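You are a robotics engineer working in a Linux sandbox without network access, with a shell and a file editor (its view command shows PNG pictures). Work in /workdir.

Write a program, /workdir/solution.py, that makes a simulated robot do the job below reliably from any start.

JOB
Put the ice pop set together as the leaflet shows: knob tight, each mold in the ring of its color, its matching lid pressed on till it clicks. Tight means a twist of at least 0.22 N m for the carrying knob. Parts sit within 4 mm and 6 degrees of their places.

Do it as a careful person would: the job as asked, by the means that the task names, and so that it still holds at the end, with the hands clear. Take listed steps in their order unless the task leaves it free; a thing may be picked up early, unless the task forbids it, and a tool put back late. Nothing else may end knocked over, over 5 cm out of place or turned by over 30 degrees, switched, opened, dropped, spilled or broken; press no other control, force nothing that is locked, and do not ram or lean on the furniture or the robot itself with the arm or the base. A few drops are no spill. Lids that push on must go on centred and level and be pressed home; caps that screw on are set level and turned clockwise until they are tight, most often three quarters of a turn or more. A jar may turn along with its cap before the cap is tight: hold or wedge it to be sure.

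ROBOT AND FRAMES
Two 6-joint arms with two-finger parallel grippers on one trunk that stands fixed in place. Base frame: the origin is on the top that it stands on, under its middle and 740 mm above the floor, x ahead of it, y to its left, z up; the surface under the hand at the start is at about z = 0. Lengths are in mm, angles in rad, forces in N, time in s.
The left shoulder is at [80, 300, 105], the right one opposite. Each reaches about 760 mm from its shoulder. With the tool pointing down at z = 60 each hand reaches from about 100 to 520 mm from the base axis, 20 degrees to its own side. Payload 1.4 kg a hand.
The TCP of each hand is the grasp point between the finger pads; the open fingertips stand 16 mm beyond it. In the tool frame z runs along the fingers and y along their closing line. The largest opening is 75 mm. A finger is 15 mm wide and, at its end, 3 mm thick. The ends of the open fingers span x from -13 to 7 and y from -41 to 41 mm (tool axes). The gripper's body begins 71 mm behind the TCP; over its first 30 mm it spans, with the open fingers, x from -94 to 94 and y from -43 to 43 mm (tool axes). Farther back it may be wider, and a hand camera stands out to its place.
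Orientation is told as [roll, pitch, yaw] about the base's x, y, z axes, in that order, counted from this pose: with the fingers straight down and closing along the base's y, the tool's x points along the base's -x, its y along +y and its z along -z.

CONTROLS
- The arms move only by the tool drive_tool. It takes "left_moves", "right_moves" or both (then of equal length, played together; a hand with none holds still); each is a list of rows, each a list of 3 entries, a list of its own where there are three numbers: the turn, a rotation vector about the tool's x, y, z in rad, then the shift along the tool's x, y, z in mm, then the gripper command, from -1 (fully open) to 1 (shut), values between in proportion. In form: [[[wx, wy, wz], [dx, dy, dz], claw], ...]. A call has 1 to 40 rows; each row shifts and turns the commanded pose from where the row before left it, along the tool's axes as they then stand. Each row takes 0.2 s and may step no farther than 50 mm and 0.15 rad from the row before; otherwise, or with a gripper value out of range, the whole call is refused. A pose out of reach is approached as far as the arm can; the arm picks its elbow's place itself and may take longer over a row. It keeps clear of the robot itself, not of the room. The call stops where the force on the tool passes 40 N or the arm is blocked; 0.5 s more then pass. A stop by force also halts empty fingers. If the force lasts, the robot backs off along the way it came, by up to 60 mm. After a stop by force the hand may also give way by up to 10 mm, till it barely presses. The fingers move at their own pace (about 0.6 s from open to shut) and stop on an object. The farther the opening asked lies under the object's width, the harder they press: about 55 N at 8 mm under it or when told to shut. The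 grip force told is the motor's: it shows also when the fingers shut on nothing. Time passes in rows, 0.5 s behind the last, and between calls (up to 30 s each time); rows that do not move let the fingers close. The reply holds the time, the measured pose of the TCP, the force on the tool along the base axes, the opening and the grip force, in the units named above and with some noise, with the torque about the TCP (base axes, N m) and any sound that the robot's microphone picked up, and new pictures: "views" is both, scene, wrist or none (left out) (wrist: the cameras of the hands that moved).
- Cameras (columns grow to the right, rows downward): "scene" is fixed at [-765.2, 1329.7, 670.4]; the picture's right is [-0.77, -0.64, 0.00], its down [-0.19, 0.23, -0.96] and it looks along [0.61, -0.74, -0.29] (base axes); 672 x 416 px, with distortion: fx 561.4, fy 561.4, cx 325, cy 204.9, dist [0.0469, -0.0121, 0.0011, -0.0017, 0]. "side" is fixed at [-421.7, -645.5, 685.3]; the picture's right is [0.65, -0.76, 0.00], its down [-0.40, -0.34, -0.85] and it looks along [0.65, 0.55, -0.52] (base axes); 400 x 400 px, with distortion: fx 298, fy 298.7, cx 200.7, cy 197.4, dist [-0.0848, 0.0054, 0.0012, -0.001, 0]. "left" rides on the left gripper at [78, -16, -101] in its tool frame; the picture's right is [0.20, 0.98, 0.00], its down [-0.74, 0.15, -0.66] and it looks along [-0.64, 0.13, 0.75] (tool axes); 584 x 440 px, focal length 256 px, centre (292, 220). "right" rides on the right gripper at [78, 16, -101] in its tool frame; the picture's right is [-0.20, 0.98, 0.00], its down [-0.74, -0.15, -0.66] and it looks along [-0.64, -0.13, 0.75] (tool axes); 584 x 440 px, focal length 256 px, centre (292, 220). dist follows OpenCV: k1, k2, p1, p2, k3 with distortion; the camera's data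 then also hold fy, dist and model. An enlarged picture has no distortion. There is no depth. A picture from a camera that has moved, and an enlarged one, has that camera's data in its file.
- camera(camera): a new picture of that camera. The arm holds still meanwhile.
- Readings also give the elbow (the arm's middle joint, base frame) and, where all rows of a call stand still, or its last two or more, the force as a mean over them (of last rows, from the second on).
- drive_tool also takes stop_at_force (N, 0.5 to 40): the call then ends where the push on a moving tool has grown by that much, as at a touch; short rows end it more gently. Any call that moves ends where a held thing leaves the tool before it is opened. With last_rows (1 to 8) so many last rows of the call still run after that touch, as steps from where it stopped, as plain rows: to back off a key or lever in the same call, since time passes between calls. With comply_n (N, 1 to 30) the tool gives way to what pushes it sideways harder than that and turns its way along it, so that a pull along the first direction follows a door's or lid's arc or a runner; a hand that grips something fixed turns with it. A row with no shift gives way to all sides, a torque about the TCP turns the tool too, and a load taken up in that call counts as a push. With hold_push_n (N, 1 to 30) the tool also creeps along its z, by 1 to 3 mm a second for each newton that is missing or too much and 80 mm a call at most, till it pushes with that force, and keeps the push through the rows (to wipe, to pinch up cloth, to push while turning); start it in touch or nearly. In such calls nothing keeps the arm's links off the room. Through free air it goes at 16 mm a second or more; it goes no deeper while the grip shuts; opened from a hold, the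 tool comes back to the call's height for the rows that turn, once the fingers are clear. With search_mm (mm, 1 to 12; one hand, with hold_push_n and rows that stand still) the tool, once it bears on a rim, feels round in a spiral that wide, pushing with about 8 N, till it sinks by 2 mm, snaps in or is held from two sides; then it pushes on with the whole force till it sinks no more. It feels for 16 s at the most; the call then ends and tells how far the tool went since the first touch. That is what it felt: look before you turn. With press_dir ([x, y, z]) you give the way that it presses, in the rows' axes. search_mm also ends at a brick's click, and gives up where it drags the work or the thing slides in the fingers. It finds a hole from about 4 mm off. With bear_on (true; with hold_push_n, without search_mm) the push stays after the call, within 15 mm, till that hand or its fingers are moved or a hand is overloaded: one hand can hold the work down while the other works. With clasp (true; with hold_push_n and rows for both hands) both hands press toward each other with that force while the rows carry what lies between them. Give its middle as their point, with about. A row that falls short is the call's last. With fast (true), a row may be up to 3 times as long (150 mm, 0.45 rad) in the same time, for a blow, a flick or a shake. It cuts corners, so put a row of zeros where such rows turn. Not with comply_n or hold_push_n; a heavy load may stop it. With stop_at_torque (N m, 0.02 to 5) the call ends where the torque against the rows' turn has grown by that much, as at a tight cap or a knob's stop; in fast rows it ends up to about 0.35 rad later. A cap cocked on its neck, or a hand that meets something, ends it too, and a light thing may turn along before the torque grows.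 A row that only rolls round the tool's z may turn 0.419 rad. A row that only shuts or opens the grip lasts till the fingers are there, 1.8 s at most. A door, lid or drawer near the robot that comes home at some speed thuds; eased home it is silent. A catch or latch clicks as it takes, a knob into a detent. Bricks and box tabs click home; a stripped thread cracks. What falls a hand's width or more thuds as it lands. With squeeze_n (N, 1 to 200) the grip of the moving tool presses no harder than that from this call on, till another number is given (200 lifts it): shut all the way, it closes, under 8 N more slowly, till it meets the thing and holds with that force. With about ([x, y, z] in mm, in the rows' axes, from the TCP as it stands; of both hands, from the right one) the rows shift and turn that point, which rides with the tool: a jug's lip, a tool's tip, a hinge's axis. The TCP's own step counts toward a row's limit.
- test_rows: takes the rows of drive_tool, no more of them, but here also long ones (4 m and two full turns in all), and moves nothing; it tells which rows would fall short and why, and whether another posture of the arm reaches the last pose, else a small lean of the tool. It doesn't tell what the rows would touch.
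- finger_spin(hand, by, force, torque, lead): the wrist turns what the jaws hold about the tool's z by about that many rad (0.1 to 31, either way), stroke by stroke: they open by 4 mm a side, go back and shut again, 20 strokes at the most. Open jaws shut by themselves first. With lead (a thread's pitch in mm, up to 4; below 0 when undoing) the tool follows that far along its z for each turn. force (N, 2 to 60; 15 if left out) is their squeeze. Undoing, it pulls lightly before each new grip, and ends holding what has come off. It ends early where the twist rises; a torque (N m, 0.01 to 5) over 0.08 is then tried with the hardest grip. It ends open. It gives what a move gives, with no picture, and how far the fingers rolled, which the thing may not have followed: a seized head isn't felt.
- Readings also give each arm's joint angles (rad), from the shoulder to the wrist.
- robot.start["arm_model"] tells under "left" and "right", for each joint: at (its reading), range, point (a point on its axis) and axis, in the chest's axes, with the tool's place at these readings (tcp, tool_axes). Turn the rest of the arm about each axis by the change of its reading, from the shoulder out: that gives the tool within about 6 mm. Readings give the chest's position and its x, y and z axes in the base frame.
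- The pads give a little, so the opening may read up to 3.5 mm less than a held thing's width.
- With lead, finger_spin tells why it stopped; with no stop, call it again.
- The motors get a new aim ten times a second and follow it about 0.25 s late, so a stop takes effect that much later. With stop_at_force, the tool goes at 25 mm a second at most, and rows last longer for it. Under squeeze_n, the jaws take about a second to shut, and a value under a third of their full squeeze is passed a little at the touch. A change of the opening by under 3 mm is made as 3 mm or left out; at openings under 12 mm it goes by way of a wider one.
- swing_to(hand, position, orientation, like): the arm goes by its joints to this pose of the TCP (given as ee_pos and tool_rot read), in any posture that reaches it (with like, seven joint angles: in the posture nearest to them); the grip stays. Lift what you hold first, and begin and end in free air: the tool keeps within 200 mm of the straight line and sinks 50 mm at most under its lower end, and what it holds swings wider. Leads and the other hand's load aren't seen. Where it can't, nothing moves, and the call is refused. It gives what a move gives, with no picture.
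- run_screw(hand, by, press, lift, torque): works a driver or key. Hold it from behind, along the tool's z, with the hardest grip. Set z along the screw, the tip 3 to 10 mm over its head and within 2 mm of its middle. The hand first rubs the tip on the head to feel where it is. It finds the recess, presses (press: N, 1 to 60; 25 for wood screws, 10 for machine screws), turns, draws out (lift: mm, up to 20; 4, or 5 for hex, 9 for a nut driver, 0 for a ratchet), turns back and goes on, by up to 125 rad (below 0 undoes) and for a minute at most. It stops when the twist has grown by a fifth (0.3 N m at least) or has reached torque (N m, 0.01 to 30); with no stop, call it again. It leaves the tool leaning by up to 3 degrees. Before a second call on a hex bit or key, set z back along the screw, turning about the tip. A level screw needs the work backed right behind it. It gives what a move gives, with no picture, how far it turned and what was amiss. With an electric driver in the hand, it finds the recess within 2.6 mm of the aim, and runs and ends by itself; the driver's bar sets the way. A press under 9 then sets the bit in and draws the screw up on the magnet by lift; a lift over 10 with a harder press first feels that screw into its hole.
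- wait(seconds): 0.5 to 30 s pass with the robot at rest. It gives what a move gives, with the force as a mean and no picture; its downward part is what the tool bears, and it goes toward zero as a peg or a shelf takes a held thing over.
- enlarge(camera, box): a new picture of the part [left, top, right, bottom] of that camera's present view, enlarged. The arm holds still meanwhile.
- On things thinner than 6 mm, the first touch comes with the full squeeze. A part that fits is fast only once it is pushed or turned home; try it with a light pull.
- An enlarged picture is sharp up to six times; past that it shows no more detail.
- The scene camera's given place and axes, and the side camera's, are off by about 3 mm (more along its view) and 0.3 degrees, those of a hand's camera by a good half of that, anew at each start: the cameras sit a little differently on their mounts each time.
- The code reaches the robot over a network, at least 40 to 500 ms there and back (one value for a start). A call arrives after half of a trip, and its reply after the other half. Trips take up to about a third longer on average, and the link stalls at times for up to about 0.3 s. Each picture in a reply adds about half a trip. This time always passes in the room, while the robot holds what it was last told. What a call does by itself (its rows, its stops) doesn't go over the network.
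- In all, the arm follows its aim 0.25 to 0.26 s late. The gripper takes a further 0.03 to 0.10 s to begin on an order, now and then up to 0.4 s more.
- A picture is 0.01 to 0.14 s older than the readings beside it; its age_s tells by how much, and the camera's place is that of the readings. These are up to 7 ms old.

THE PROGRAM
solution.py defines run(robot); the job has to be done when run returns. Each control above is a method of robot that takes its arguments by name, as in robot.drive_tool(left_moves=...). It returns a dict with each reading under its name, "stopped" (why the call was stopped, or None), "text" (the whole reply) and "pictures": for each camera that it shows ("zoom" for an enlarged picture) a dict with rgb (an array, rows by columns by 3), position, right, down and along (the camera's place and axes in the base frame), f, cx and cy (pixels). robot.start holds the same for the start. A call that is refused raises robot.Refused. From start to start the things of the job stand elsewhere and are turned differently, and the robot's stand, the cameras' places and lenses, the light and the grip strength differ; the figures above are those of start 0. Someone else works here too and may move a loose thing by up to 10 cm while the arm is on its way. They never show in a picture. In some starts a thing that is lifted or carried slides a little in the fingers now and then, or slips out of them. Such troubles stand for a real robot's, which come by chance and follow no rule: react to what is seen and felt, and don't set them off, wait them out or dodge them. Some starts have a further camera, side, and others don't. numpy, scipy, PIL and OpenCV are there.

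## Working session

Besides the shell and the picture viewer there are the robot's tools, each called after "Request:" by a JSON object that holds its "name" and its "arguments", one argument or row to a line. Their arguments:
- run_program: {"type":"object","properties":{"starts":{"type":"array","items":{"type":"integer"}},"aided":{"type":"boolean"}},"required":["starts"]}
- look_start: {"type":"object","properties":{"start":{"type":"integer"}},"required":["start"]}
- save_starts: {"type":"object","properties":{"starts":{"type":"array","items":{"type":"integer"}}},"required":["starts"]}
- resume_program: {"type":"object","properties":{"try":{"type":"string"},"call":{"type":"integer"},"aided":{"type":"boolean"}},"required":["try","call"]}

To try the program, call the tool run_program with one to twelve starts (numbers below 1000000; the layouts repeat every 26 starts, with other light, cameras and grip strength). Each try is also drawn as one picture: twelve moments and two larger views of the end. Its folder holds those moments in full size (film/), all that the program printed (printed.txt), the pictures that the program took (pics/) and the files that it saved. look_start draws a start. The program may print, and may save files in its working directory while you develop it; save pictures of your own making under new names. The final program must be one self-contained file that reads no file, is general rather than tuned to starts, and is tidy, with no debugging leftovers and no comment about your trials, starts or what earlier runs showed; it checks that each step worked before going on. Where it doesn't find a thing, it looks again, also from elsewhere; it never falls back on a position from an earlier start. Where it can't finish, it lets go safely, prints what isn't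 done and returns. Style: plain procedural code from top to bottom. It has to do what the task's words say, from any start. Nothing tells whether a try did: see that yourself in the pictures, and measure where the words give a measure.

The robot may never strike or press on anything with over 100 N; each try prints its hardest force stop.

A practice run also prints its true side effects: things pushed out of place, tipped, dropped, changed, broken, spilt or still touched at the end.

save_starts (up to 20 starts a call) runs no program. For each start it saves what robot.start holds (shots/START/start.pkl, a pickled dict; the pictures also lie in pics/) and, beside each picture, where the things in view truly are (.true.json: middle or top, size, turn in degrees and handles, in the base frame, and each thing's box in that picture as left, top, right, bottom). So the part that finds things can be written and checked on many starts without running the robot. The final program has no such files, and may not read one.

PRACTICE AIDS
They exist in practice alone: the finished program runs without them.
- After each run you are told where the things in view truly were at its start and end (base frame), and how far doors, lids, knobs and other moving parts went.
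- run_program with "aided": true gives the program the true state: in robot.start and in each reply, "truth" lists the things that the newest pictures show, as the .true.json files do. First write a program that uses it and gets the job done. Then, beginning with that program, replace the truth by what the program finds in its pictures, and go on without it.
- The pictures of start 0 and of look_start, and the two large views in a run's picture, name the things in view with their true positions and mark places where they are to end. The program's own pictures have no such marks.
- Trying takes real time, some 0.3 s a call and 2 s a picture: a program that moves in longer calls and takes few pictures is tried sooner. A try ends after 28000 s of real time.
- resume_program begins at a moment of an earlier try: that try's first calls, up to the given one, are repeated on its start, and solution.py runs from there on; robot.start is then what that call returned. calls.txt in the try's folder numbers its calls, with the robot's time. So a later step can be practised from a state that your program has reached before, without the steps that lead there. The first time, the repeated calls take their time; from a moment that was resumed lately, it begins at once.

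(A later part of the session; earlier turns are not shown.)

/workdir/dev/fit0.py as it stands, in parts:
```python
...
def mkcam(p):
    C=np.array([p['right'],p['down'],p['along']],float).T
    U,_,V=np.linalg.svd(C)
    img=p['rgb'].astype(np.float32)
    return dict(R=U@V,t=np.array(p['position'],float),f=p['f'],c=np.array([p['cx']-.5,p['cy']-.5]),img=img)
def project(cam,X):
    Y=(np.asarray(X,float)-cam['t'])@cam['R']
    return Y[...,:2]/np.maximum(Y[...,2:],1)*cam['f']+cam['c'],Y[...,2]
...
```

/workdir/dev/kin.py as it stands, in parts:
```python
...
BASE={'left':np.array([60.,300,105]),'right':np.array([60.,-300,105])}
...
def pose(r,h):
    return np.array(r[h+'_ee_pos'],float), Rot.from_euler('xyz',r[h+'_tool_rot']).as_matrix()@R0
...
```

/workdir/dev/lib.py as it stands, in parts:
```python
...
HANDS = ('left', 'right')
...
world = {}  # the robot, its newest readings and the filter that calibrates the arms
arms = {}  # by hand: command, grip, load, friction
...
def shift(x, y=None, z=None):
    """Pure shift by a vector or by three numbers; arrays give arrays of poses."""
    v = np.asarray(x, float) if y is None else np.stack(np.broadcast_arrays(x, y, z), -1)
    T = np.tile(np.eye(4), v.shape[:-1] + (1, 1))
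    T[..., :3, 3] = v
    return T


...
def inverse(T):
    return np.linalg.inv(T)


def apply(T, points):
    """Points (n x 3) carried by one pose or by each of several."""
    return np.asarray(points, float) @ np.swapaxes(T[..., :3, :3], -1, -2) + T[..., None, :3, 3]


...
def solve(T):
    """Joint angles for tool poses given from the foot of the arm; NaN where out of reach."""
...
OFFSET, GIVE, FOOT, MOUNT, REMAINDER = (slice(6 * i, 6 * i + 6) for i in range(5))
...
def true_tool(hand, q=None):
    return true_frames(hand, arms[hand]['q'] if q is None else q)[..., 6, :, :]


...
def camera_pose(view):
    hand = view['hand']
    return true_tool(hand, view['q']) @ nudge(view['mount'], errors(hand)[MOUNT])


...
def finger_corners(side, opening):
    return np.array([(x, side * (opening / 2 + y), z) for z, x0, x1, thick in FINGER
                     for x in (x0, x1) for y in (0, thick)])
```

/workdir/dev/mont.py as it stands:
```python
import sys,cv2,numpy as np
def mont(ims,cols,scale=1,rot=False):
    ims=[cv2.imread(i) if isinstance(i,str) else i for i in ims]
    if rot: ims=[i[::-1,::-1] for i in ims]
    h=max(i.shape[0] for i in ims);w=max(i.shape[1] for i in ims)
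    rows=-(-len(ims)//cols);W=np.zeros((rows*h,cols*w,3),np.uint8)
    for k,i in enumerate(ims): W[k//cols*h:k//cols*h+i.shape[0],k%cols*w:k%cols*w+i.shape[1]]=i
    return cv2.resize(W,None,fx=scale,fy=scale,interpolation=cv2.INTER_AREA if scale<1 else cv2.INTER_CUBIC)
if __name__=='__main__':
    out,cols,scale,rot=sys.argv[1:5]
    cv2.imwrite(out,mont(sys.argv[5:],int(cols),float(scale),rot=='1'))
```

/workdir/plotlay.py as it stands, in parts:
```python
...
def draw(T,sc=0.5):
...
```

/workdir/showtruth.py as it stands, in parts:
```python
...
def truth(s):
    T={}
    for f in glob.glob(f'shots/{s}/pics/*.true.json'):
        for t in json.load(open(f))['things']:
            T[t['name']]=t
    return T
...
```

```bash
cd /workdir && cat src/p2_shapes.py && cat dev/fit0.py && cat dev/util.py && cat dev/build.py
```

```text
# ---------------------------------------------------------------- shapes

WHITE, BLACK, PLAIN = 6, 7, 8  # paints after the six colors; the outline of PLAIN isn't used
RING_CIRCLE = 62.0
PLATE_TOP, CARRIER_SEAT, STUD_TOP = 5.0, 52.0, 89.0
MOLD_HEIGHT, LID_SHOULDER = 95.0, 57.0


def ring_place(i):
    """Place of the ring of the i-th color on the stand."""
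    return turn('z', -i * np.pi / 3) @ shift(RING_CIRCLE, 0, 0)


def lathe(profile, paint, at=(0, 0)):
    """Faces (x, y, r0, z0, r1, z1, paint) of a profile of (r, z) points turned about an axis."""
    return [(at[0], at[1], *a, *b, paint) for a, b in zip(profile, profile[1:])]


def faces_of(kind, paint):
    if kind == 'stand':
        faces = lathe([(0, 0), (90, 0), (90, PLATE_TOP), (18, PLATE_TOP), (18, CARRIER_SEAT),
                       (13, CARRIER_SEAT), (12, 69), (4, 69), (4, STUD_TOP), (0, STUD_TOP)], PLAIN)
        ring = [(22.3, 0), (22.3, 6.9), (18.2, 6.9), (16.05, 4.75), (16.05, 0)]
        for i in range(6):
            faces += lathe([(r, z + PLATE_TOP) for r, z in ring], i, ring_place(i)[:2, 3])
    elif kind == 'carrier':
        faces = lathe([(19, 4.9), (19, 18), (12.5, 18), (12.5, 0), (39, 0), (39, 4.9)], PLAIN)
        faces += lathe([(39, 4.9), (19, 4.9)], WHITE)
        for i in range(6):
            at = ring_place(i)[:2, 3]
            faces += lathe([(19.6, 4), (19.6, 0), (25.6, 0), (25.6, 5)], PLAIN, at)
            faces += lathe([(25.6, 5), (20.6, 5), (19.6, 4)], WHITE, at)
    elif kind == 'knob':
        faces = lathe([(0, 0), (18, 0), (18, 3.8), (11.8, 3.8), (11.8, 20), (13.7, 28.7),
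                       (13.7, 58), (11.7, 60), (0, 60)], BLACK)
    elif kind == 'mold':
        faces = lathe([(0, 0), (13, 0), (14.25, 1.2), (19.5, MOLD_HEIGHT), (17.5, MOLD_HEIGHT),
                       (12.5, 3), (0, 3)], paint)
    else:
        faces = lathe([(0, 0), (2.2, 0), (3.7, 3), (3.7, 50)], WHITE)
        faces += lathe([(3.7, 50), (15.3, 50), (16.6, 52), (16.6, LID_SHOULDER), (22.8, LID_SHOULDER),
                        (23.8, 60.3), (6.4, 60.3), (8, 92.5), (5.9, 96), (0, 96)], paint)
    return np.array(faces, float)


# Room that a thing takes, as drums (r, z0, z1) about its axis.
DRUMS = {'stand': [(90, 0, 12), (18, 0, 69), (4, 0, STUD_TOP)],
         'carrier': [(87, 0, 5), (19, 0, 18)],
         'knob': [(18, 0, 4), (13.7, 0, 60)],
         'mold': [(16.3, 0, 35), (18, 35, 65), (19.5, 65, MOLD_HEIGHT)],
         'lid': [(3.7, 0, 50), (16.6, 50, 57), (23.8, 57, 60.3), (8, 60, 96)]}

# Sections (z, x0, x1, thickness) of a finger, in tool axes.
FINGER = np.array([(16, -6, 2, 3), (0, -15, 5, 6), (-25, -32, 6, 14), (-45, -50, 7, 21), (-70, -90, 8, 30)], float)


def finger_corners(side, opening):
    return np.array([(x, side * (opening / 2 + y), z) for z, x0, x1, thick in FINGER
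                     for x in (x0, x1) for y in (0, thick)])


import numpy as np, cv2
from scipy.spatial.transform import Rotation as Rot
from kin import *
COLOURS=['red','orange','yellow','green','blue','purple']
HUE=np.array([0,26,48,124,216,278.])
WHITE,BLACK,GREY=6,7,8
def rotv(w): return cv2.Rodrigues(np.asarray(w,float))[0]
def logr(R): return Rot.from_matrix(R).as_rotvec()
def lathe(profile,label,at=(0,0)):
    return [[at[0],at[1],*a,*b,label] for a,b in zip(profile[:-1],profile[1:])]
def mkcam(p):
    C=np.array([p['right'],p['down'],p['along']],float).T
    U,_,V=np.linalg.svd(C)
    img=p['rgb'].astype(np.float32)
    return dict(R=U@V,t=np.array(p['position'],float),f=p['f'],c=np.array([p['cx']-.5,p['cy']-.5]),img=img)
def project(cam,X):
    Y=(np.asarray(X,float)-cam['t'])@cam['R']
    return Y[...,:2]/np.maximum(Y[...,2:],1)*cam['f']+cam['c'],Y[...,2]
def rays(cam,uv):
    return np.c_[(uv-cam['c'])/cam['f'],np.ones(len(uv))]@cam['R'].T
def cast(cam,uv,scene):
    best=np.full(len(uv),np.inf);lab=np.full(len(uv),-1);who=np.full(len(uv),-1)
    D0=rays(cam,uv)
    for n,(M,R,t) in enumerate(scene):
        o=(cam['t']-t)@R;D=D0@R
        dx,dy,dz=D[:,:1],D[:,1:2],D[:,2:]
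        x,y,r0,z0,r1,z1,l=M.T
        ox,oy=o[0]-x,o[1]-y
        flat=z0==z1
        k=(r1-r0)/np.where(flat,1,z1-z0);rr=r0+k*(o[2]-z0)
        A=dx*dx+dy*dy-(k*dz)**2;B=ox*dx+oy*dy-k*dz*rr;C=ox*ox+oy*oy-rr*rr
        with np.errstate(invalid='ignore',divide='ignore'):
            q=np.sqrt(B*B-A*C);T=np.full(A.shape,np.inf)
            for s in(q,-q):
                u=(s-B)/A;z=o[2]+u*dz
                T=np.where(((z-z0)*(z-z1)<=0)&(u>1)&(u<T)&~flat,u,T)
            u=(z0-o[2])/dz;r=np.hypot(ox+u*dx,oy+u*dy)
            T=np.where(flat&((r-r0)*(r-r1)<=0)&(u>1),u,T)
        j=T.argmin(1);d=T[np.arange(len(j)),j];m=d<best
        best[m]=d[m];lab[m]=l[j[m]];who[m]=n
    return best,lab,who
def outline(cam,scene,gap=3.,skip=(GREY,)):
    M,R,t=scene[0];o=(cam['t']-t)@R
    step=gap*np.linalg.norm(o)/cam['f']
    X=[];T=[];L=[];K=[];seen=set()
    for i,(x,y,r0,z0,r1,z1,l) in enumerate(M):
        if l in skip: continue
        for e,(r,z) in enumerate(((r0,z0),(r1,z1))):
            if r>0 and (x,y,r,z,l) not in seen:
                seen.add((x,y,r,z,l))
                a=np.linspace(0,2*np.pi,max(8,int(2*np.pi*r/step)),endpoint=False);c,s=np.cos(a),np.sin(a)
                X.append(np.c_[x+r*c,y+r*s,z+0*a]);T.append(np.c_[-s,c,0*a]);L.append(l+0*a);K.append(np.c_[i+0*a,e+0*a,a])
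        rho=np.hypot(o[0]-x,o[1]-y)
        if abs(z1-z0)>step:
            rr=r0+(r1-r0)/(z1-z0)*(o[2]-z0)
            if abs(rr)<rho:
                n=int(abs(z1-z0)/step);u=(np.arange(n)+.5)/n;r=r0+u*(r1-r0)
                for sg in(1,-1):
                    a=np.arctan2(o[1]-y,o[0]-x)+sg*np.arccos(rr/rho);c,s=np.cos(a),np.sin(a)
                    X.append(np.c_[x+r*c,y+r*s,z0+u*(z1-z0)]);T.append(np.tile([(r1-r0)*c,(r1-r0)*s,z1-z0],(n,1)));L.append(l+0*u);K.append(np.c_[i+0*u,u,a+0*u])
    X=np.vstack(X)@R.T+t;T=np.vstack(T)@R.T;L=np.concatenate(L).astype(int);K=np.vstack(K)
    uv,z=project(cam,X);d=project(cam,X+T*1e-3)[0]-uv
    n=np.c_[d[:,1],-d[:,0]];n/=np.linalg.norm(n,axis=1,keepdims=True)+1e-12
    h,w=cam['img'].shape[:2]
    ok=(z>20)&(uv[:,0]>3)&(uv[:,0]<w-4)&(uv[:,1]>3)&(uv[:,1]<h-4)
    X,L,uv,z,n,K=X[ok],L[ok],uv[ok],z[ok],n[ok],K[ok]
    e=0.12*cam['f']/z[:,None]
    da,la,wa=cast(cam,uv-e*n,scene);db,lb,wb=cast(cam,uv+e*n,scene)
    A=(la==L)&(wa==0)&(abs(da-z)<4)&(lb!=L)&(db>z-2)
    B=(lb==L)&(wb==0)&(abs(db-z)<4)&(la!=L)&(da>z-2)
    n[B]*=-1;ok=A|B
    return X[ok],uv[ok],n[ok],L[ok],K[ok]
def member(P,L):
    hsv=cv2.cvtColor(np.ascontiguousarray(P),cv2.COLOR_RGB2HSV)
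    d=np.abs((hsv[...,0]-HUE[np.minimum(L,5)][:,None]+180)%360-180)
    tol=np.array([16,12,14,40,30,35.])[np.minimum(L,5)][:,None]
    m=np.clip(1.5-d/tol,0,1)*np.clip((hsv[...,1]-0.25)/0.25,0,1)
    lum=np.log(P.mean(-1)+8)
    return np.where((L==WHITE)[:,None],lum*1.2,np.where((L==BLACK)[:,None],-lum*1.2,m))
def seek(cam,uv,n,L,reach):
    s=np.arange(-reach-3,reach+3.01,.5)
    G=(uv[:,None]+s[None,:,None]*n[:,None]).astype(np.float32)
    P=cv2.remap(cam['img'],G[...,0],G[...,1],cv2.INTER_LINEAR,borderMode=cv2.BORDER_REPLICATE)
    m=member(P,L)
    drop=(m[:,:-12]+m[:,2:-10]+m[:,4:-8]-m[:,8:-4]-m[:,10:-2]-m[:,12:])[:,:]/3
    sc=s[6:-6]
    j=(drop*np.exp(-.5*(sc/(reach+1))**2)).argmax(1);i=np.arange(len(j));good=drop[i,j]>0.3
    j=j+6
    u=P[i,j-4]-P[i,j+4];u/=np.linalg.norm(u,axis=1,keepdims=True)+1e-6
    k=np.clip(j[:,None]+np.arange(-6,7),0,len(s)-1)
    a=(P[i[:,None],k]*u[:,None]).sum(-1)
    g=np.maximum(a[:,:-2]-a[:,2:],0)
    c=g[:,2:-2].argmax(1)+2
    gg=g[i[:,None],c[:,None]+np.arange(-2,3)];gg=np.maximum(gg-0.3*gg[:,2:3],0)
    off=(c-5+(gg*np.arange(-2,3)).sum(1)/(gg.sum(1)+1e-6))*.5
    return s[j]+off,good
def jac(cam,X,n,piv):
    Y=(X-cam['t'])@cam['R'];z=Y[:,2:]
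    g=np.c_[n,-(n*Y[:,:2]).sum(1,keepdims=True)/z]*cam['f']/z@cam['R'].T
    return np.c_[g,np.cross(X-piv,g)]
def fit(cam,M,R,t,others=(),sig=(20,20,20,.1,.1,.1),reaches=(12,8,5,3,2,2),skip=(GREY,)):
    Ra,ta=R,t;W=np.diag(1/np.array(sig,float)**2)
    for reach in reaches:
        X,uv,n,L,K=outline(cam,[(M,R,t),*others],skip=skip)
        if len(X)<10: return None
        e,good=seek(cam,uv,n,L,reach)
        J=jac(cam,X,n,t);d=np.zeros(6);p=np.r_[t-ta,logr(R@Ra.T)]
        for s in (reach*.7,reach*.4,reach*.25,reach*.2):
            s=max(s,.5);w=good/(1+((e-J@d)/s)**2)**2/max(s,1)**2
            H=J.T@(J*w[:,None])+W;d=np.linalg.solve(H,J.T@(w*e)-W@p)
        R=rotv(d[3:])@R;t=t+d[:3]
    res=e-J@d;inl=good&(abs(res)<1)
    return dict(R=R,t=t,H=H,frac=inl.mean(),n=inl.sum(),rms=np.sqrt((res[inl]**2).mean()) if inl.any() else 9,edge=(uv+n*e[:,None])[inl],normal=n[inl],K=K[inl],L=L[inl],all=uv+n*e[:,None],inl=inl)
def overlay(cam,scene,sc=2,F=None,skip=()):
    im=cv2.resize(np.clip(cam['img'][...,::-1]*1.3,0,255).astype(np.uint8),None,fx=sc,fy=sc,interpolation=cv2.INTER_CUBIC)
    for i in range(len(scene)):
        uv=outline(cam,[scene[i]]+scene[:i]+scene[i+1:],gap=3./sc*2,skip=skip)[1]
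        for p in uv: cv2.circle(im,tuple(np.round(((p+.5)*sc-.5)*16).astype(int)),10,(255,255,0),-1,cv2.LINE_AA,4)
    return im
import sys,pickle,numpy as np
sys.path.insert(0,'/workdir/dev')
from kin import *
np.set_printoptions(precision=2,suppress=True,linewidth=200)
LOG=[]
def log(tag,r):
    LOG.append((tag,r)); return r
def save(): pickle.dump(LOG,open('log.pkl','wb'))
def swing(robot,h,p,R):
    a=ik(h,np.array(p,float),R)
    if margin(a)<0: print('no ik',p,a);return None
    try: return robot.swing_to(hand=h,position=[float(x) for x in p],orientation=[float(x) for x in rpy(R)])
    except robot.Refused as e: print('refused',p,e)
def camtool(h):
    s=1 if h=='left' else -1
    C=np.array([[0.203*s,0.979,0],[-0.739,0.153*s,-0.656],[-0.643,0.133*s,0.755]]).T
    U,_,V=np.linalg.svd(C)
    return np.array([77.5,-16.2*s,-101.1]),U@V
def lookpose(h,target,R,dist,px=(292,90)):
    c,C=camtool(h)
    d=R@C@np.array([(px[0]-292)/255.9,(px[1]-220)/255.9,1]);d/=np.linalg.norm(d)
    return np.array(target,float)-d*dist-R@c
def azim(h,p): return np.arctan2(p[1]-BASE[h][1],p[0]-BASE[h][0])
def rows_to(p0,Ra,p1,Rb,grip,step=25,ang=0.1):
    w=Rot.from_matrix(Ra.T@Rb).as_rotvec()
    n=max(1,int(np.ceil(max(np.linalg.norm(p1-p0)/step,np.linalg.norm(w)/ang))))
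    rows=[];R=Ra
    for i in range(n):
        rows.append([(w/n).tolist(),(R.T@(p1-p0)/n).tolist(),grip]);R=R@Rot.from_rotvec(w/n).as_matrix()
    return rows
def zoomon(robot,h,r,target,size):
    c=r['pictures'][h];d=np.array(target)-c['position'];z=d@c['along']
    u=c['cx']+c['f']*(d@c['right'])/z;v=c['cy']+c['f']*(d@c['down'])/z
    w=max(c['f']*size/z,49);hh=w*440/584
    u=np.clip(u,w,584-w);v=np.clip(v,hh,440-hh)
    return robot.enlarge(camera=h,box=[float(u-w),float(v-hh),float(u+w),float(v+hh)])
import glob
src=''.join(open(f).read() for f in sorted(glob.glob('/workdir/src/p*.py')))
open('/workdir/dev/lib.py','w').write(src.rstrip()+'\n')
```

View /workdir/start0/pics/000_scene.png

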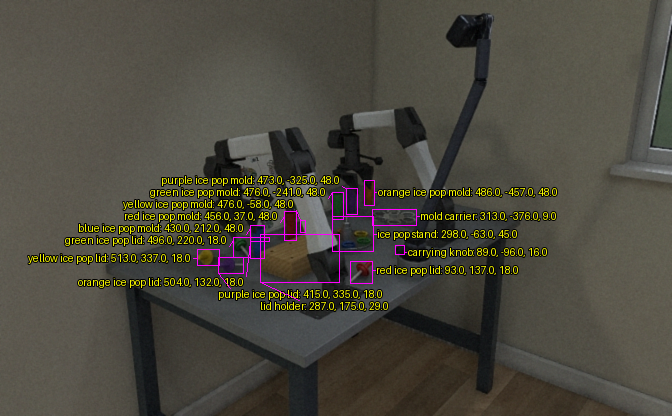

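```bash
cd /workdir && cat dev/t6.py dev/kin.py && cat showtruth.py plotlay.py && cat solution.py && ls v runs/010_start12 runs/010_start12/pics && cat shots/0/pics/000_scene.true.json | head -c 3000
```

```text
import sys,pickle;sys.path.insert(0,'/workdir/dev')
from lib import *
import kin,fit0
from mont import mont
np.set_printoptions(precision=2,suppress=True,linewidth=200)
V=[v for v in pickle.load(open('dev/cal.pkl','rb')) if v['st']==int(sys.argv[1])]
world['errors']=np.tile(ERROR_MEAN,(2,1));world['spread']=np.diag(np.r_[ERROR_SPREAD,ERROR_SPREAD,np.ones(6)]**2)
for h in HANDS: arms[h]=dict(foot=shift(kin.BASE[h]),q=np.zeros(6),q_seen=np.zeros(6))
things['stand']=dict(slot=slice(60,66))
assume('stand',shift(347,-70,0),[30,30,.3,.001,.001,.2])
def T4(R,t): T=np.eye(4);T[:3,:3]=R;T[:3,3]=t;return T
def mkview(h,r,cam):
    Tr=T4(*kin.pose(r,h)[::-1]);q=solve(inverse(arms[h]['foot'])@Tr);arms[h]['q']=q
    view=dict(hand=h,q=q,mount=inverse(Tr)@T4(cam['R'],cam['t']));return view
for k,v in enumerate(V):
    h=v['h'];view=mkview(h,v['r'],v['cam']);forget_remainder(h);view['pose']=camera_pose(view)
    G=view['pose']@inverse(T4(v['cam']['R'],v['cam']['t']));meas=G@T4(v['R'],v['t'])
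    B=np.kron(np.eye(2),G[:3,:3]);W=B@np.linalg.inv(np.linalg.inv(v['F']['H'])*.5+np.diag([.3**2]*3+[.001**2]*3))@B.T
    d=gap(things['stand']['pose'],meas)
    if k%26 in(0,1,2,3,4,8,12,20,25): print(h,d[:3],np.degrees(d[3:]))
    learn(view,'stand',dict(weight=W,measured=meas))
print(things['stand']['pose'][:3,3],world['errors']*np.where(ERROR_SPREAD<.5,57.3,1))
q=np.array([.3,.2,1.4,1.2,.2,.5]);print(joints_for('left',true_tool('left',q))-q)
pickle.dump((world['errors'],world['spread'],things['stand']['pose']),open(f'dev/err{sys.argv[1]}.pkl','wb'))
import numpy as np
from scipy.spatial.transform import Rotation as Rot
R0=np.diag([-1.,1,-1])
BASE={'left':np.array([60.,300,105]),'right':np.array([60.,-300,105])}
LO=np.array([-2.58,-1.536,0.035,-1.536,-1.536,-2.059]);HI=np.array([2.58,2.059,3.054,1.536,1.536,2.059])
def rx(a): c,s=np.cos(a),np.sin(a);return np.array([[1,0,0],[0,c,-s],[0,s,c]])
def ry(a): c,s=np.cos(a),np.sin(a);return np.array([[c,0,s],[0,1,0],[-s,0,c]])
def rz(a): c,s=np.cos(a),np.sin(a);return np.array([[c,-s,0],[s,c,0],[0,0,1]])
def canon(h,q):
    s=1 if h=='right' else -1
    return np.array([s*q[0],q[1],q[3],q[4],-s*(q[5]-np.pi/2),-s*q[6]])
def uncanon(h,a):
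    s=1 if h=='right' else -1
    return [s*a[0],a[1],0.,a[2],a[3],np.pi/2-s*a[4],-s*a[5]]
def fk(h,a):
    A=rz(a[0]);S=BASE[h]+A@[20,0,0]
    B=A@ry(a[1]);E=S+B@[0,0,264]
    C=B@ry(a[2]-np.pi/2);J=E+C@[245,0,60]
    D=C@ry(a[3]-np.pi/2);W=J+D@[0,0,-74]
    R=D@rx(a[4])@rz(a[5])@R0
    return W+R@[44,0,166.3],R,(S,E,J,W)
L2=np.hypot(245,60);B2=np.arctan2(60,245)
def ik(h,p,R):
    W=p-R@[44,0,166.3]-BASE[h]
    a1=np.arctan2(W[1],W[0])
    M=rz(-a1)@R@R0
    a5=np.arcsin(np.clip(-M[1,2],-1,1));ph=np.arctan2(M[0,2],M[2,2]);a6=np.arctan2(M[1,0],M[1,1])
    r=np.hypot(W[0],W[1])-20+74*np.sin(ph);z=W[2]+74*np.cos(ph)
    d=np.hypot(r,z)
    c=(264**2+d*d-L2*L2)/(2*264*d)
    if abs(c)>1: return None
    a2=np.arctan2(r,z)-np.arccos(c)
    f=np.arctan2(-(z-264*np.cos(a2)),r-264*np.sin(a2))+B2
    return np.array([a1,a2,f-a2+np.pi/2,ph-f+np.pi/2,a5,a6])
def margin(a):
    return -9 if a is None else float(min((a-LO).min(),(HI-a).min()))
def pose(r,h):
    return np.array(r[h+'_ee_pos'],float), Rot.from_euler('xyz',r[h+'_tool_rot']).as_matrix()@R0
def rpy(R): return Rot.from_matrix(R@R0).as_euler('xyz')
def tool(pitch=0,yaw=0,spin=0,side=0): return rz(yaw)@ry(-pitch)@rx(side)@rz(spin)@R0
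if __name__=='__main__':
    np.set_printoptions(precision=3,suppress=True)
    a=canon('right',[0.515, -0.04, 0.0, 1.307, 1.407, 1.808, 0.459]);p,R,_=fk('right',a);print(p,rpy(R),a,ik('right',p,R))
    for spin in (0,90):
      print('spin',spin,' min pitch (deg) by radius (cols) and z (rows)')
      rs=range(100,760,40);print('    ',*['%4d'%r for r in rs])
      for z in range(300,-1,-20):
        row=[]
        for r in rs:
            ok=[pt for pt in range(-60,100,2) if margin(ik('right',BASE['right']*[1,1,0]+[r,0,z],tool(np.radians(pt),0,np.radians(spin))))>0.03]
            row.append('%4d'%ok[0] if ok else '   .')
        print('%4d'%z,*row)
import json,glob,sys
def truth(s):
    T={}
    for f in glob.glob(f'shots/{s}/pics/*.true.json'):
        for t in json.load(open(f))['things']:
            T[t['name']]=t
    return T
if __name__=='__main__':
  for s in range(26):
    T=truth(s)
    print('--',s,len(T))
    for n,t in sorted(T.items()):
        print('  ',n,t['centre'],t['size'],t['yaw'],t['tilt'],{k:v for k,v in t.items() if k not in('name','centre','size','yaw','tilt','box','foot_top_z')})
from showtruth import truth
import numpy as np, cv2
COL=dict(red=(0,0,255),orange=(0,140,255),yellow=(0,220,220),green=(0,170,0),blue=(255,80,0),purple=(200,0,160))
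def draw(T,sc=0.5):
    W,H=int(1300*sc),int(800*sc)
    im=np.full((H,W,3),235,np.uint8)
    P=lambda x,y:(int((600-y)*sc),int((740-x)*sc))
    for y in(300,-300): cv2.circle(im,P(60,y),int(40*sc),(90,90,90),-1)
    cv2.circle(im,P(0,0),int(40*sc),(90,90,90),-1)
    for n,t in T.items():
        x,y,z=t['centre'];a=np.radians(t['yaw'])
        c=COL.get(n.split()[0],(0,0,0))
        if 'mold' in n and 'carrier' not in n:
            cv2.circle(im,P(x,y),int(19*sc),c,-1 if t['tilt']<30 else 2)
            if t['tilt']>30: cv2.putText(im,'L',P(x,y),0,0.6,(0,0,0),2)
        elif 'lid' in n and 'holder' not in n:
            cv2.drawMarker(im,P(x,y),c,cv2.MARKER_TILTED_CROSS if t['tilt']>30 else cv2.MARKER_SQUARE,int(40*sc),2)
        elif 'knob' in n: cv2.circle(im,P(x,y),int(15*sc),c,-1)
        elif 'stand' in n or 'carrier' in n: cv2.circle(im,P(x,y),int(88*sc),c,2 if 'stand' in n else 1)
        else:
            w,h=t['size'][:2]
            pts=[P(x+np.cos(a)*i*w/2-np.sin(a)*j*h/2,y+np.sin(a)*i*w/2+np.cos(a)*j*h/2) for i,j in((1,1),(1,-1),(-1,-1),(-1,1))]
            cv2.polylines(im,[np.array(pts)],True,(0,90,150),1)
    return im
if __name__=='__main__':
  for k in range(3):
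    ims=[]
    for s in range(k*9,k*9+9):
        im=draw(truth(s%26),0.45);cv2.putText(im,str(s),(5,25),0,0.8,(0,0,0),2);cv2.rectangle(im,(0,0),(im.shape[1]-1,im.shape[0]-1),(0,0,0));ims.append(im)
    cv2.imwrite(f'v/lay{k}.png',np.vstack([np.hstack(ims[i*3:i*3+3]) for i in range(3)]))
import sys,time; sys.path.insert(0,'/workdir/dev')
from util import *
def run(robot):
    r=robot.drive_tool(left_moves=[[[0,0,0],[0,0,-12],-1]]*2,right_moves=[[[0,0,0],[0,0,-12],-1]]*2)
    swing(robot,'right',[330,-300,250],tool(0.6))
    T=np.array([330,-130,300.])
    R=tool(1.25,-0.95,0);p=lookpose('left',T,R,370,(200,90));print(p,margin(ik('left',p,R)))
    swing(robot,'left',p,R)
    for pt,yaw,sp,sd in((.55,.55,0,0),(.55,.55,.9,0),(.55,.55,1.9,0),(.55,.55,-.9,0),(.55,.55,-1.9,0),(1.3,.55,0,.7),(1.4,.55,0,-.6)):
        R=tool(pt,yaw,sp,sd);p=T-R@[0,0,-70]
        if swing(robot,'right',p,R):
            log('gr',robot.wait(seconds=0.5));log('g',robot.enlarge(camera='left',box=[80,0,330,188]))
    swing(robot,'right',[380,-300,200],tool(0.4))
    swing(robot,'left',[330,330,250],tool(0.6))
    def st(tag,r):
        p,R=pose(r,'right');print(tag,p,np.degrees(rpy(R)),r['right_wrist_force'],r['right_wrist_torque'],r['clock'],r['stopped']);log(tag,r)
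    R=tool(.35);st('a',swing(robot,'right',[440,-300,60],R))
    dn=lambda d:[[0,0,0],(R.T@[0,0,-d]).tolist(),1]
    z=[[0,0,0],[0,0,0],1]
    st('b',robot.drive_tool(right_moves=[dn(10)]*3+[z]*2))
    for k in range(5): st('p',robot.drive_tool(right_moves=[dn(6)]*2+[z]*3))
    st('up',robot.drive_tool(right_moves=[dn(-15)]*4+[z]*2))
    r=robot.drive_tool(right_moves=[dn(5)]*12,stop_at_force=6);st('stop',r);print(r['text'][-500:])
    st('z',robot.drive_tool(right_moves=[z]*3))
    st('up',robot.drive_tool(right_moves=[dn(-10)]*2+[z]*2))
    r=robot.drive_tool(right_moves=[z]*14,hold_push_n=20,press_dir=(R.T@[0,0,-1]).tolist());st('push',r);print(r['text'][-500:])
    st('z',robot.drive_tool(right_moves=[z]*3))
    st('up',robot.drive_tool(right_moves=[dn(-10)]*2+[z]*2))
    st('up',robot.drive_tool(right_moves=[dn(-30)]*2+[z]*2))
    save()
runs/010_start12:
calls.txt
film
film.png
log.pkl
pics
printed.txt
solution.py

runs/010_start12/pics:
000_left.json
000_left.png
000_right.json
000_right.png
000_scene.json
000_scene.png
000_side.json
000_side.png
007_zoom.json
007_zoom.png
010_zoom.json
010_zoom.png
013_zoom.json
013_zoom.png
017_zoom.json
017_zoom.png
021_zoom.json
021_zoom.png
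024_zoom.json
024_zoom.png
028_zoom.json
028_zoom.png

v:
lay0.png
lay1.png
lay2.png
m.png
m2.png
side0.png
side1.png
{"time_s": 0.0, "things": [{"name": "ice pop stand", "centre": [298.0, -63.0, 45.0], "size": [180.0, 180.0, 89.0], "yaw": -165.0, "tilt": 0, "foot_top_z": [0.0, 89.0], "box": [332, 216, 373, 251]}, {"name": "mold carrier", "centre": [313.0, -376.0, 9.0], "size": [175.0, 156.0, 18.0], "yaw": -176.0, "tilt": 0, "foot_top_z": [0.0, 18.0], "box": [372, 209, 416, 225]}, {"name": "red ice pop mold", "centre": [456.0, 37.0, 48.0], "size": [40.0, 38.0, 95.0], "yaw": -81.0, "tilt": 0, "foot_top_z": [0.0, 95.0], "box": [284, 211, 296, 240]}, {"name": "orange ice pop mold", "centre": [486.0, -457.0, 48.0], "size": [40.0, 38.0, 95.0], "yaw": 40.0, "tilt": 0, "foot_top_z": [0.0, 95.0], "box": [364, 180, 374, 205]}, {"name": "yellow ice pop mold", "centre": [476.0, -58.0, 48.0], "size": [40.0, 38.0, 95.0], "yaw": 71.0, "tilt": 0, "foot_top_z": [0.0, 95.0], "box": [300, 220, 305, 232]}, {"name": "green ice pop mold", "centre": [476.0, -241.0, 48.0], "size": [40.0, 38.0, 95.0], "yaw": 121.0, "tilt": 0, "foot_top_z": [0.0, 95.0], "box": [332, 192, 343, 219]}, {"name": "blue ice pop mold", "centre": [430.0, 212.0, 48.0], "size": [40.0, 38.0, 95.0], "yaw": 3.0, "tilt": 0, "foot_top_z": [0.0, 95.0], "box": [250, 225, 264, 258]}, {"name": "purple ice pop mold", "centre": [473.0, -325.0, 48.0], "size": [40.0, 38.0, 95.0], "yaw": 98.0, "tilt": 0, "foot_top_z": [0.0, 95.0], "box": [346, 188, 357, 214]}, {"name": "carrying knob", "centre": [89.0, -96.0, 16.0], "size": [36.0, 36.0, 60.0], "yaw": 57.0, "tilt": 94, "foot_top_z": [-4.0, 36.0], "box": [395, 245, 404, 254]}, {"name": "red ice pop lid", "centre": [93.0, 137.0, 18.0], "size": [47.0, 47.0, 96.0], "yaw": 112.0, "tilt": 71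, "foot_top_z": [-23.0, 59.0], "box": [350, 261, 372, 283]}, {"name": "orange ice pop lid", "centre": [504.0, 132.0, 18.0], "size": [47.0, 47.0, 96.0], "yaw": -108.0, "tilt": 71, "foot_top_z": [-23.0, 59.0], "box": [250, 237, 269, 241]}, {"name": "yellow ice pop lid", "centre": [513.0, 337.0, 18.0], "size": [47.0, 47.0, 96.0], "yaw": -52.0, "tilt": 71, "foot_top_z": [-23.0, 59.0], "box": [197, 249, 219, 265]}, {"name": "green ice pop lid", "centre": [496.0, 220.0, 18.0], "size": [47.0, 47.0, 96.0], "yaw": 140.0, "tilt": 71, "foot_top_z": [-23.0, 59.0], "box": [233, 237, 250, 257]}, {"name": "blue ice pop lid", "centre": [180.0, 163.0, 18.0], "size": [47.0, 47.0, 96.0], "yaw": -42.0, "tilt": 71, "foot_top_z": [-23.0, 59.0]}, {"name": "purple ice pop lid", "centre": [415.0, 335.0, 18.0], "size": [47.0, 47.0, 96.0], "yaw": -114.0, "tilt": 71, "foot_top_z": [-23.0, 59.0], "box": [218, 257, 243, 273]}, {"name": "lid holder", "centre": [287.0, 175.0, 29.0], "size": [210.0, 124.0, 58.0], "yaw": -90.0, "tilt": 0, "foot_top_z": [0.0, 58.0], "box": [260, 234, 339, 282]}]}
```

```bash
cd /workdir && cat > dev/t7.py <<'EOF'
import sys,pickle;sys.path.insert(0,'/workdir/dev')
from lib import *
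import kin,fit0
from mont import mont
np.set_printoptions(precision=2,suppress=True,linewidth=200)
E,P,_=pickle.load(open('dev/err12.pkl','rb'));world['errors']=E;E[:,REMAINDER]=0
for h in HANDS: arms[h]=dict(foot=shift(kin.BASE[h]),q=np.zeros(6),q_seen=np.zeros(6))
def T4(R,t): T=np.eye(4);T[:3,:3]=R;T[:3,3]=t;return T
L=pickle.load(open('runs/010_start12/log.pkl','rb'))
ims=[]
for (t0,r),(t1,g) in zip(L,L[1:]):
    if t1!='g': continue
    for h in HANDS: arms[h]['q']=solve(inverse(arms[h]['foot'])@T4(*kin.pose(r,h)[::-1]))
    cam=fit0.mkcam(g['pictures']['zoom']);Tr=T4(*kin.pose(r,'left')[::-1])
    C=camera_pose(dict(hand='left',q=arms['left']['q'],mount=inverse(Tr)@T4(cam['R'],cam['t'])));cam['R']=C[:3,:3];cam['t']=C[:3,3]
    T=true_tool('right');im=np.clip(255*(cam['img'][...,::-1]/255)**.55,0,255).astype(np.uint8).copy()
    def line(X,c,closed=False):
        uv=fit0.project(cam,apply(T,X))[0];cv2.polylines(im,[np.round(uv*16).astype(np.int32)],closed,c,1,cv2.LINE_AA,4)
    for s in (1,-1):
        X=finger_corners(s,75).reshape(-1,4,3)
        for k in range(4): line(X[:,k],(0,255,255))
    a=np.linspace(0,2*np.pi,30)
    for z in (-71,-101,-140): line(np.c_[-44+29*np.cos(a),29*np.sin(a),z+0*a],(255,255,0))
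    line([(-94,-43,-71),(-94,43,-71),(10,43,-71),(10,-43,-71)],(0,255,0),True)
    line([(-94,-43,-90),(-94,43,-90),(10,43,-90),(10,-43,-90)],(0,255,0),True)
    for ax in np.eye(3): line([np.array([78,16,-101])-ax*15,np.array([78,16,-101])+ax*15],(0,0,255))
    ims.append(im[::-1,::-1].copy())
print(ims[0].shape)
cv2.imwrite('v/m.png',np.vstack([np.hstack(ims[:2]),np.hstack(ims[2:4])]))
cv2.imwrite('v/m2.png',np.vstack([np.hstack(ims[4:6]),np.hstack([ims[6],ims[6]*0])]))
EOF
python dev/build.py && python dev/t7.py
```

```text
(440, 584, 3)
```

View /workdir/v/m.png

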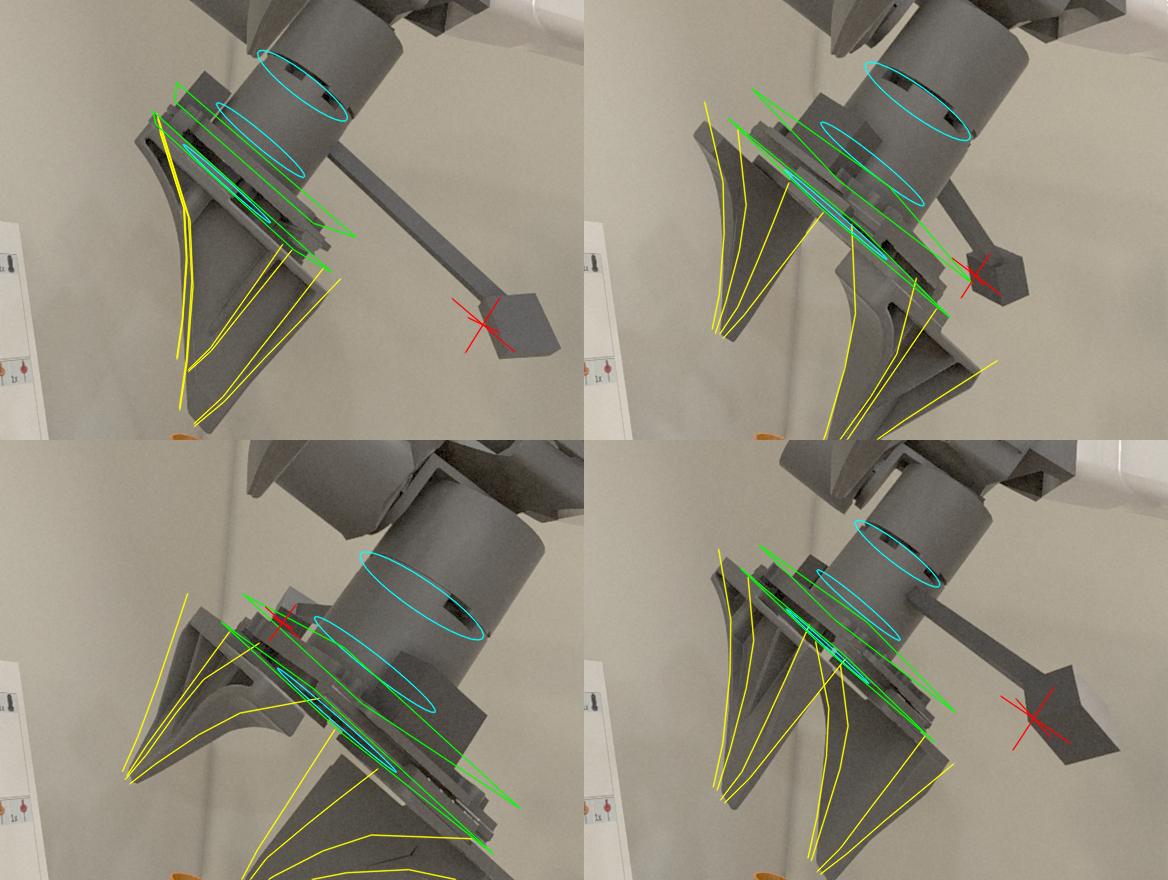

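View /workdir/v/m2.png

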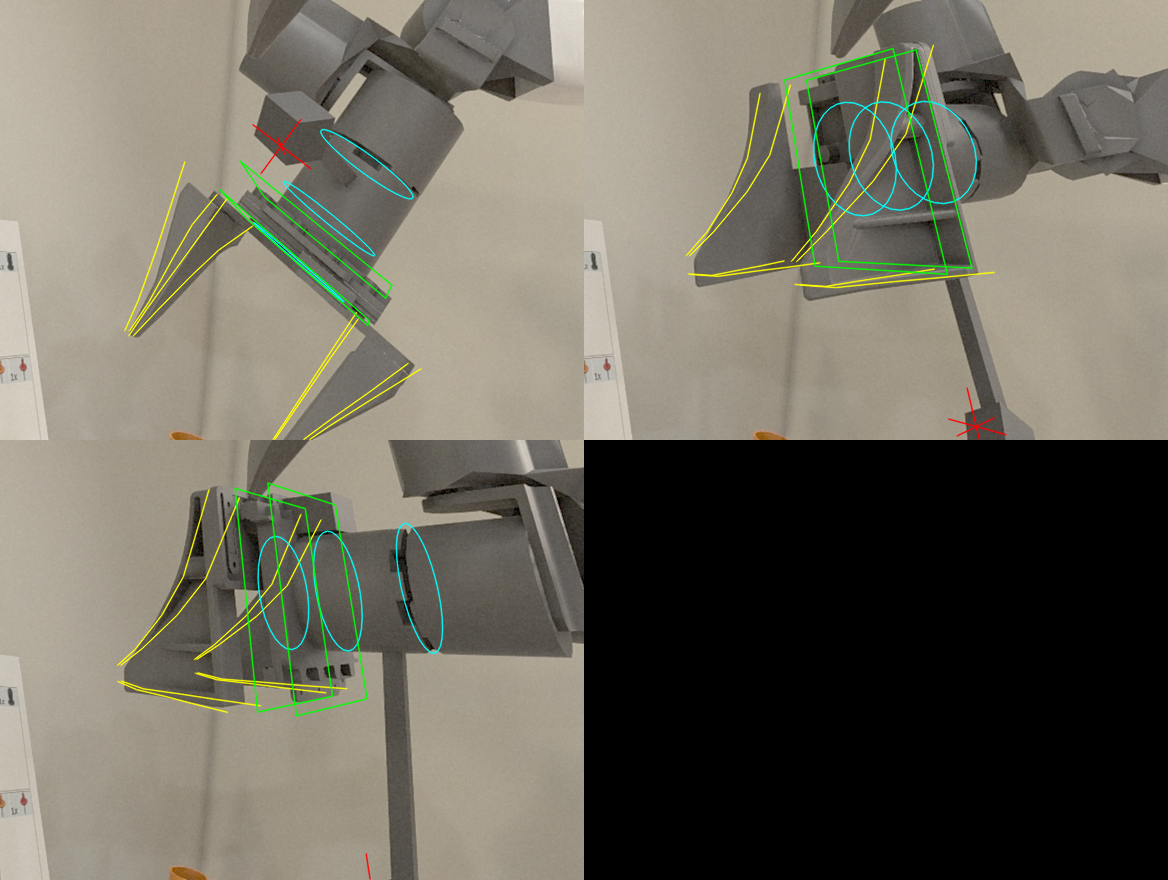

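```bash
cd /workdir && python - <<'EOF'
import cv2,numpy as np
ims=[]
for s in range(26):
    im=cv2.imread(f'shots/{s}/pics/000_left.png')[::-1,::-1][140:]
    im=cv2.resize(im,None,fx=.62,fy=.62,interpolation=cv2.INTER_AREA).copy();cv2.putText(im,str(s),(5,20),0,.6,(255,255,255),2);ims.append(im)
ims+= [ims[0]*0]*2
cv2.imwrite('v/m.png',np.vstack([np.hstack(ims[i*4:i*4+4]) for i in range(7)]))
from plotlay import *
ims=[]
for s in range(28):
    im=draw(truth(s%26),0.28);cv2.putText(im,str(s),(5,25),0,0.8,(0,0,0),2);cv2.rectangle(im,(0,0),(im.shape[1]-1,im.shape[0]-1),(0,0,0));ims.append(im)
cv2.imwrite('v/m2.png',np.vstack([np.hstack(ims[i*4:i*4+4]) for i in range(7)]))
EOF
```

```text
(no output)
```

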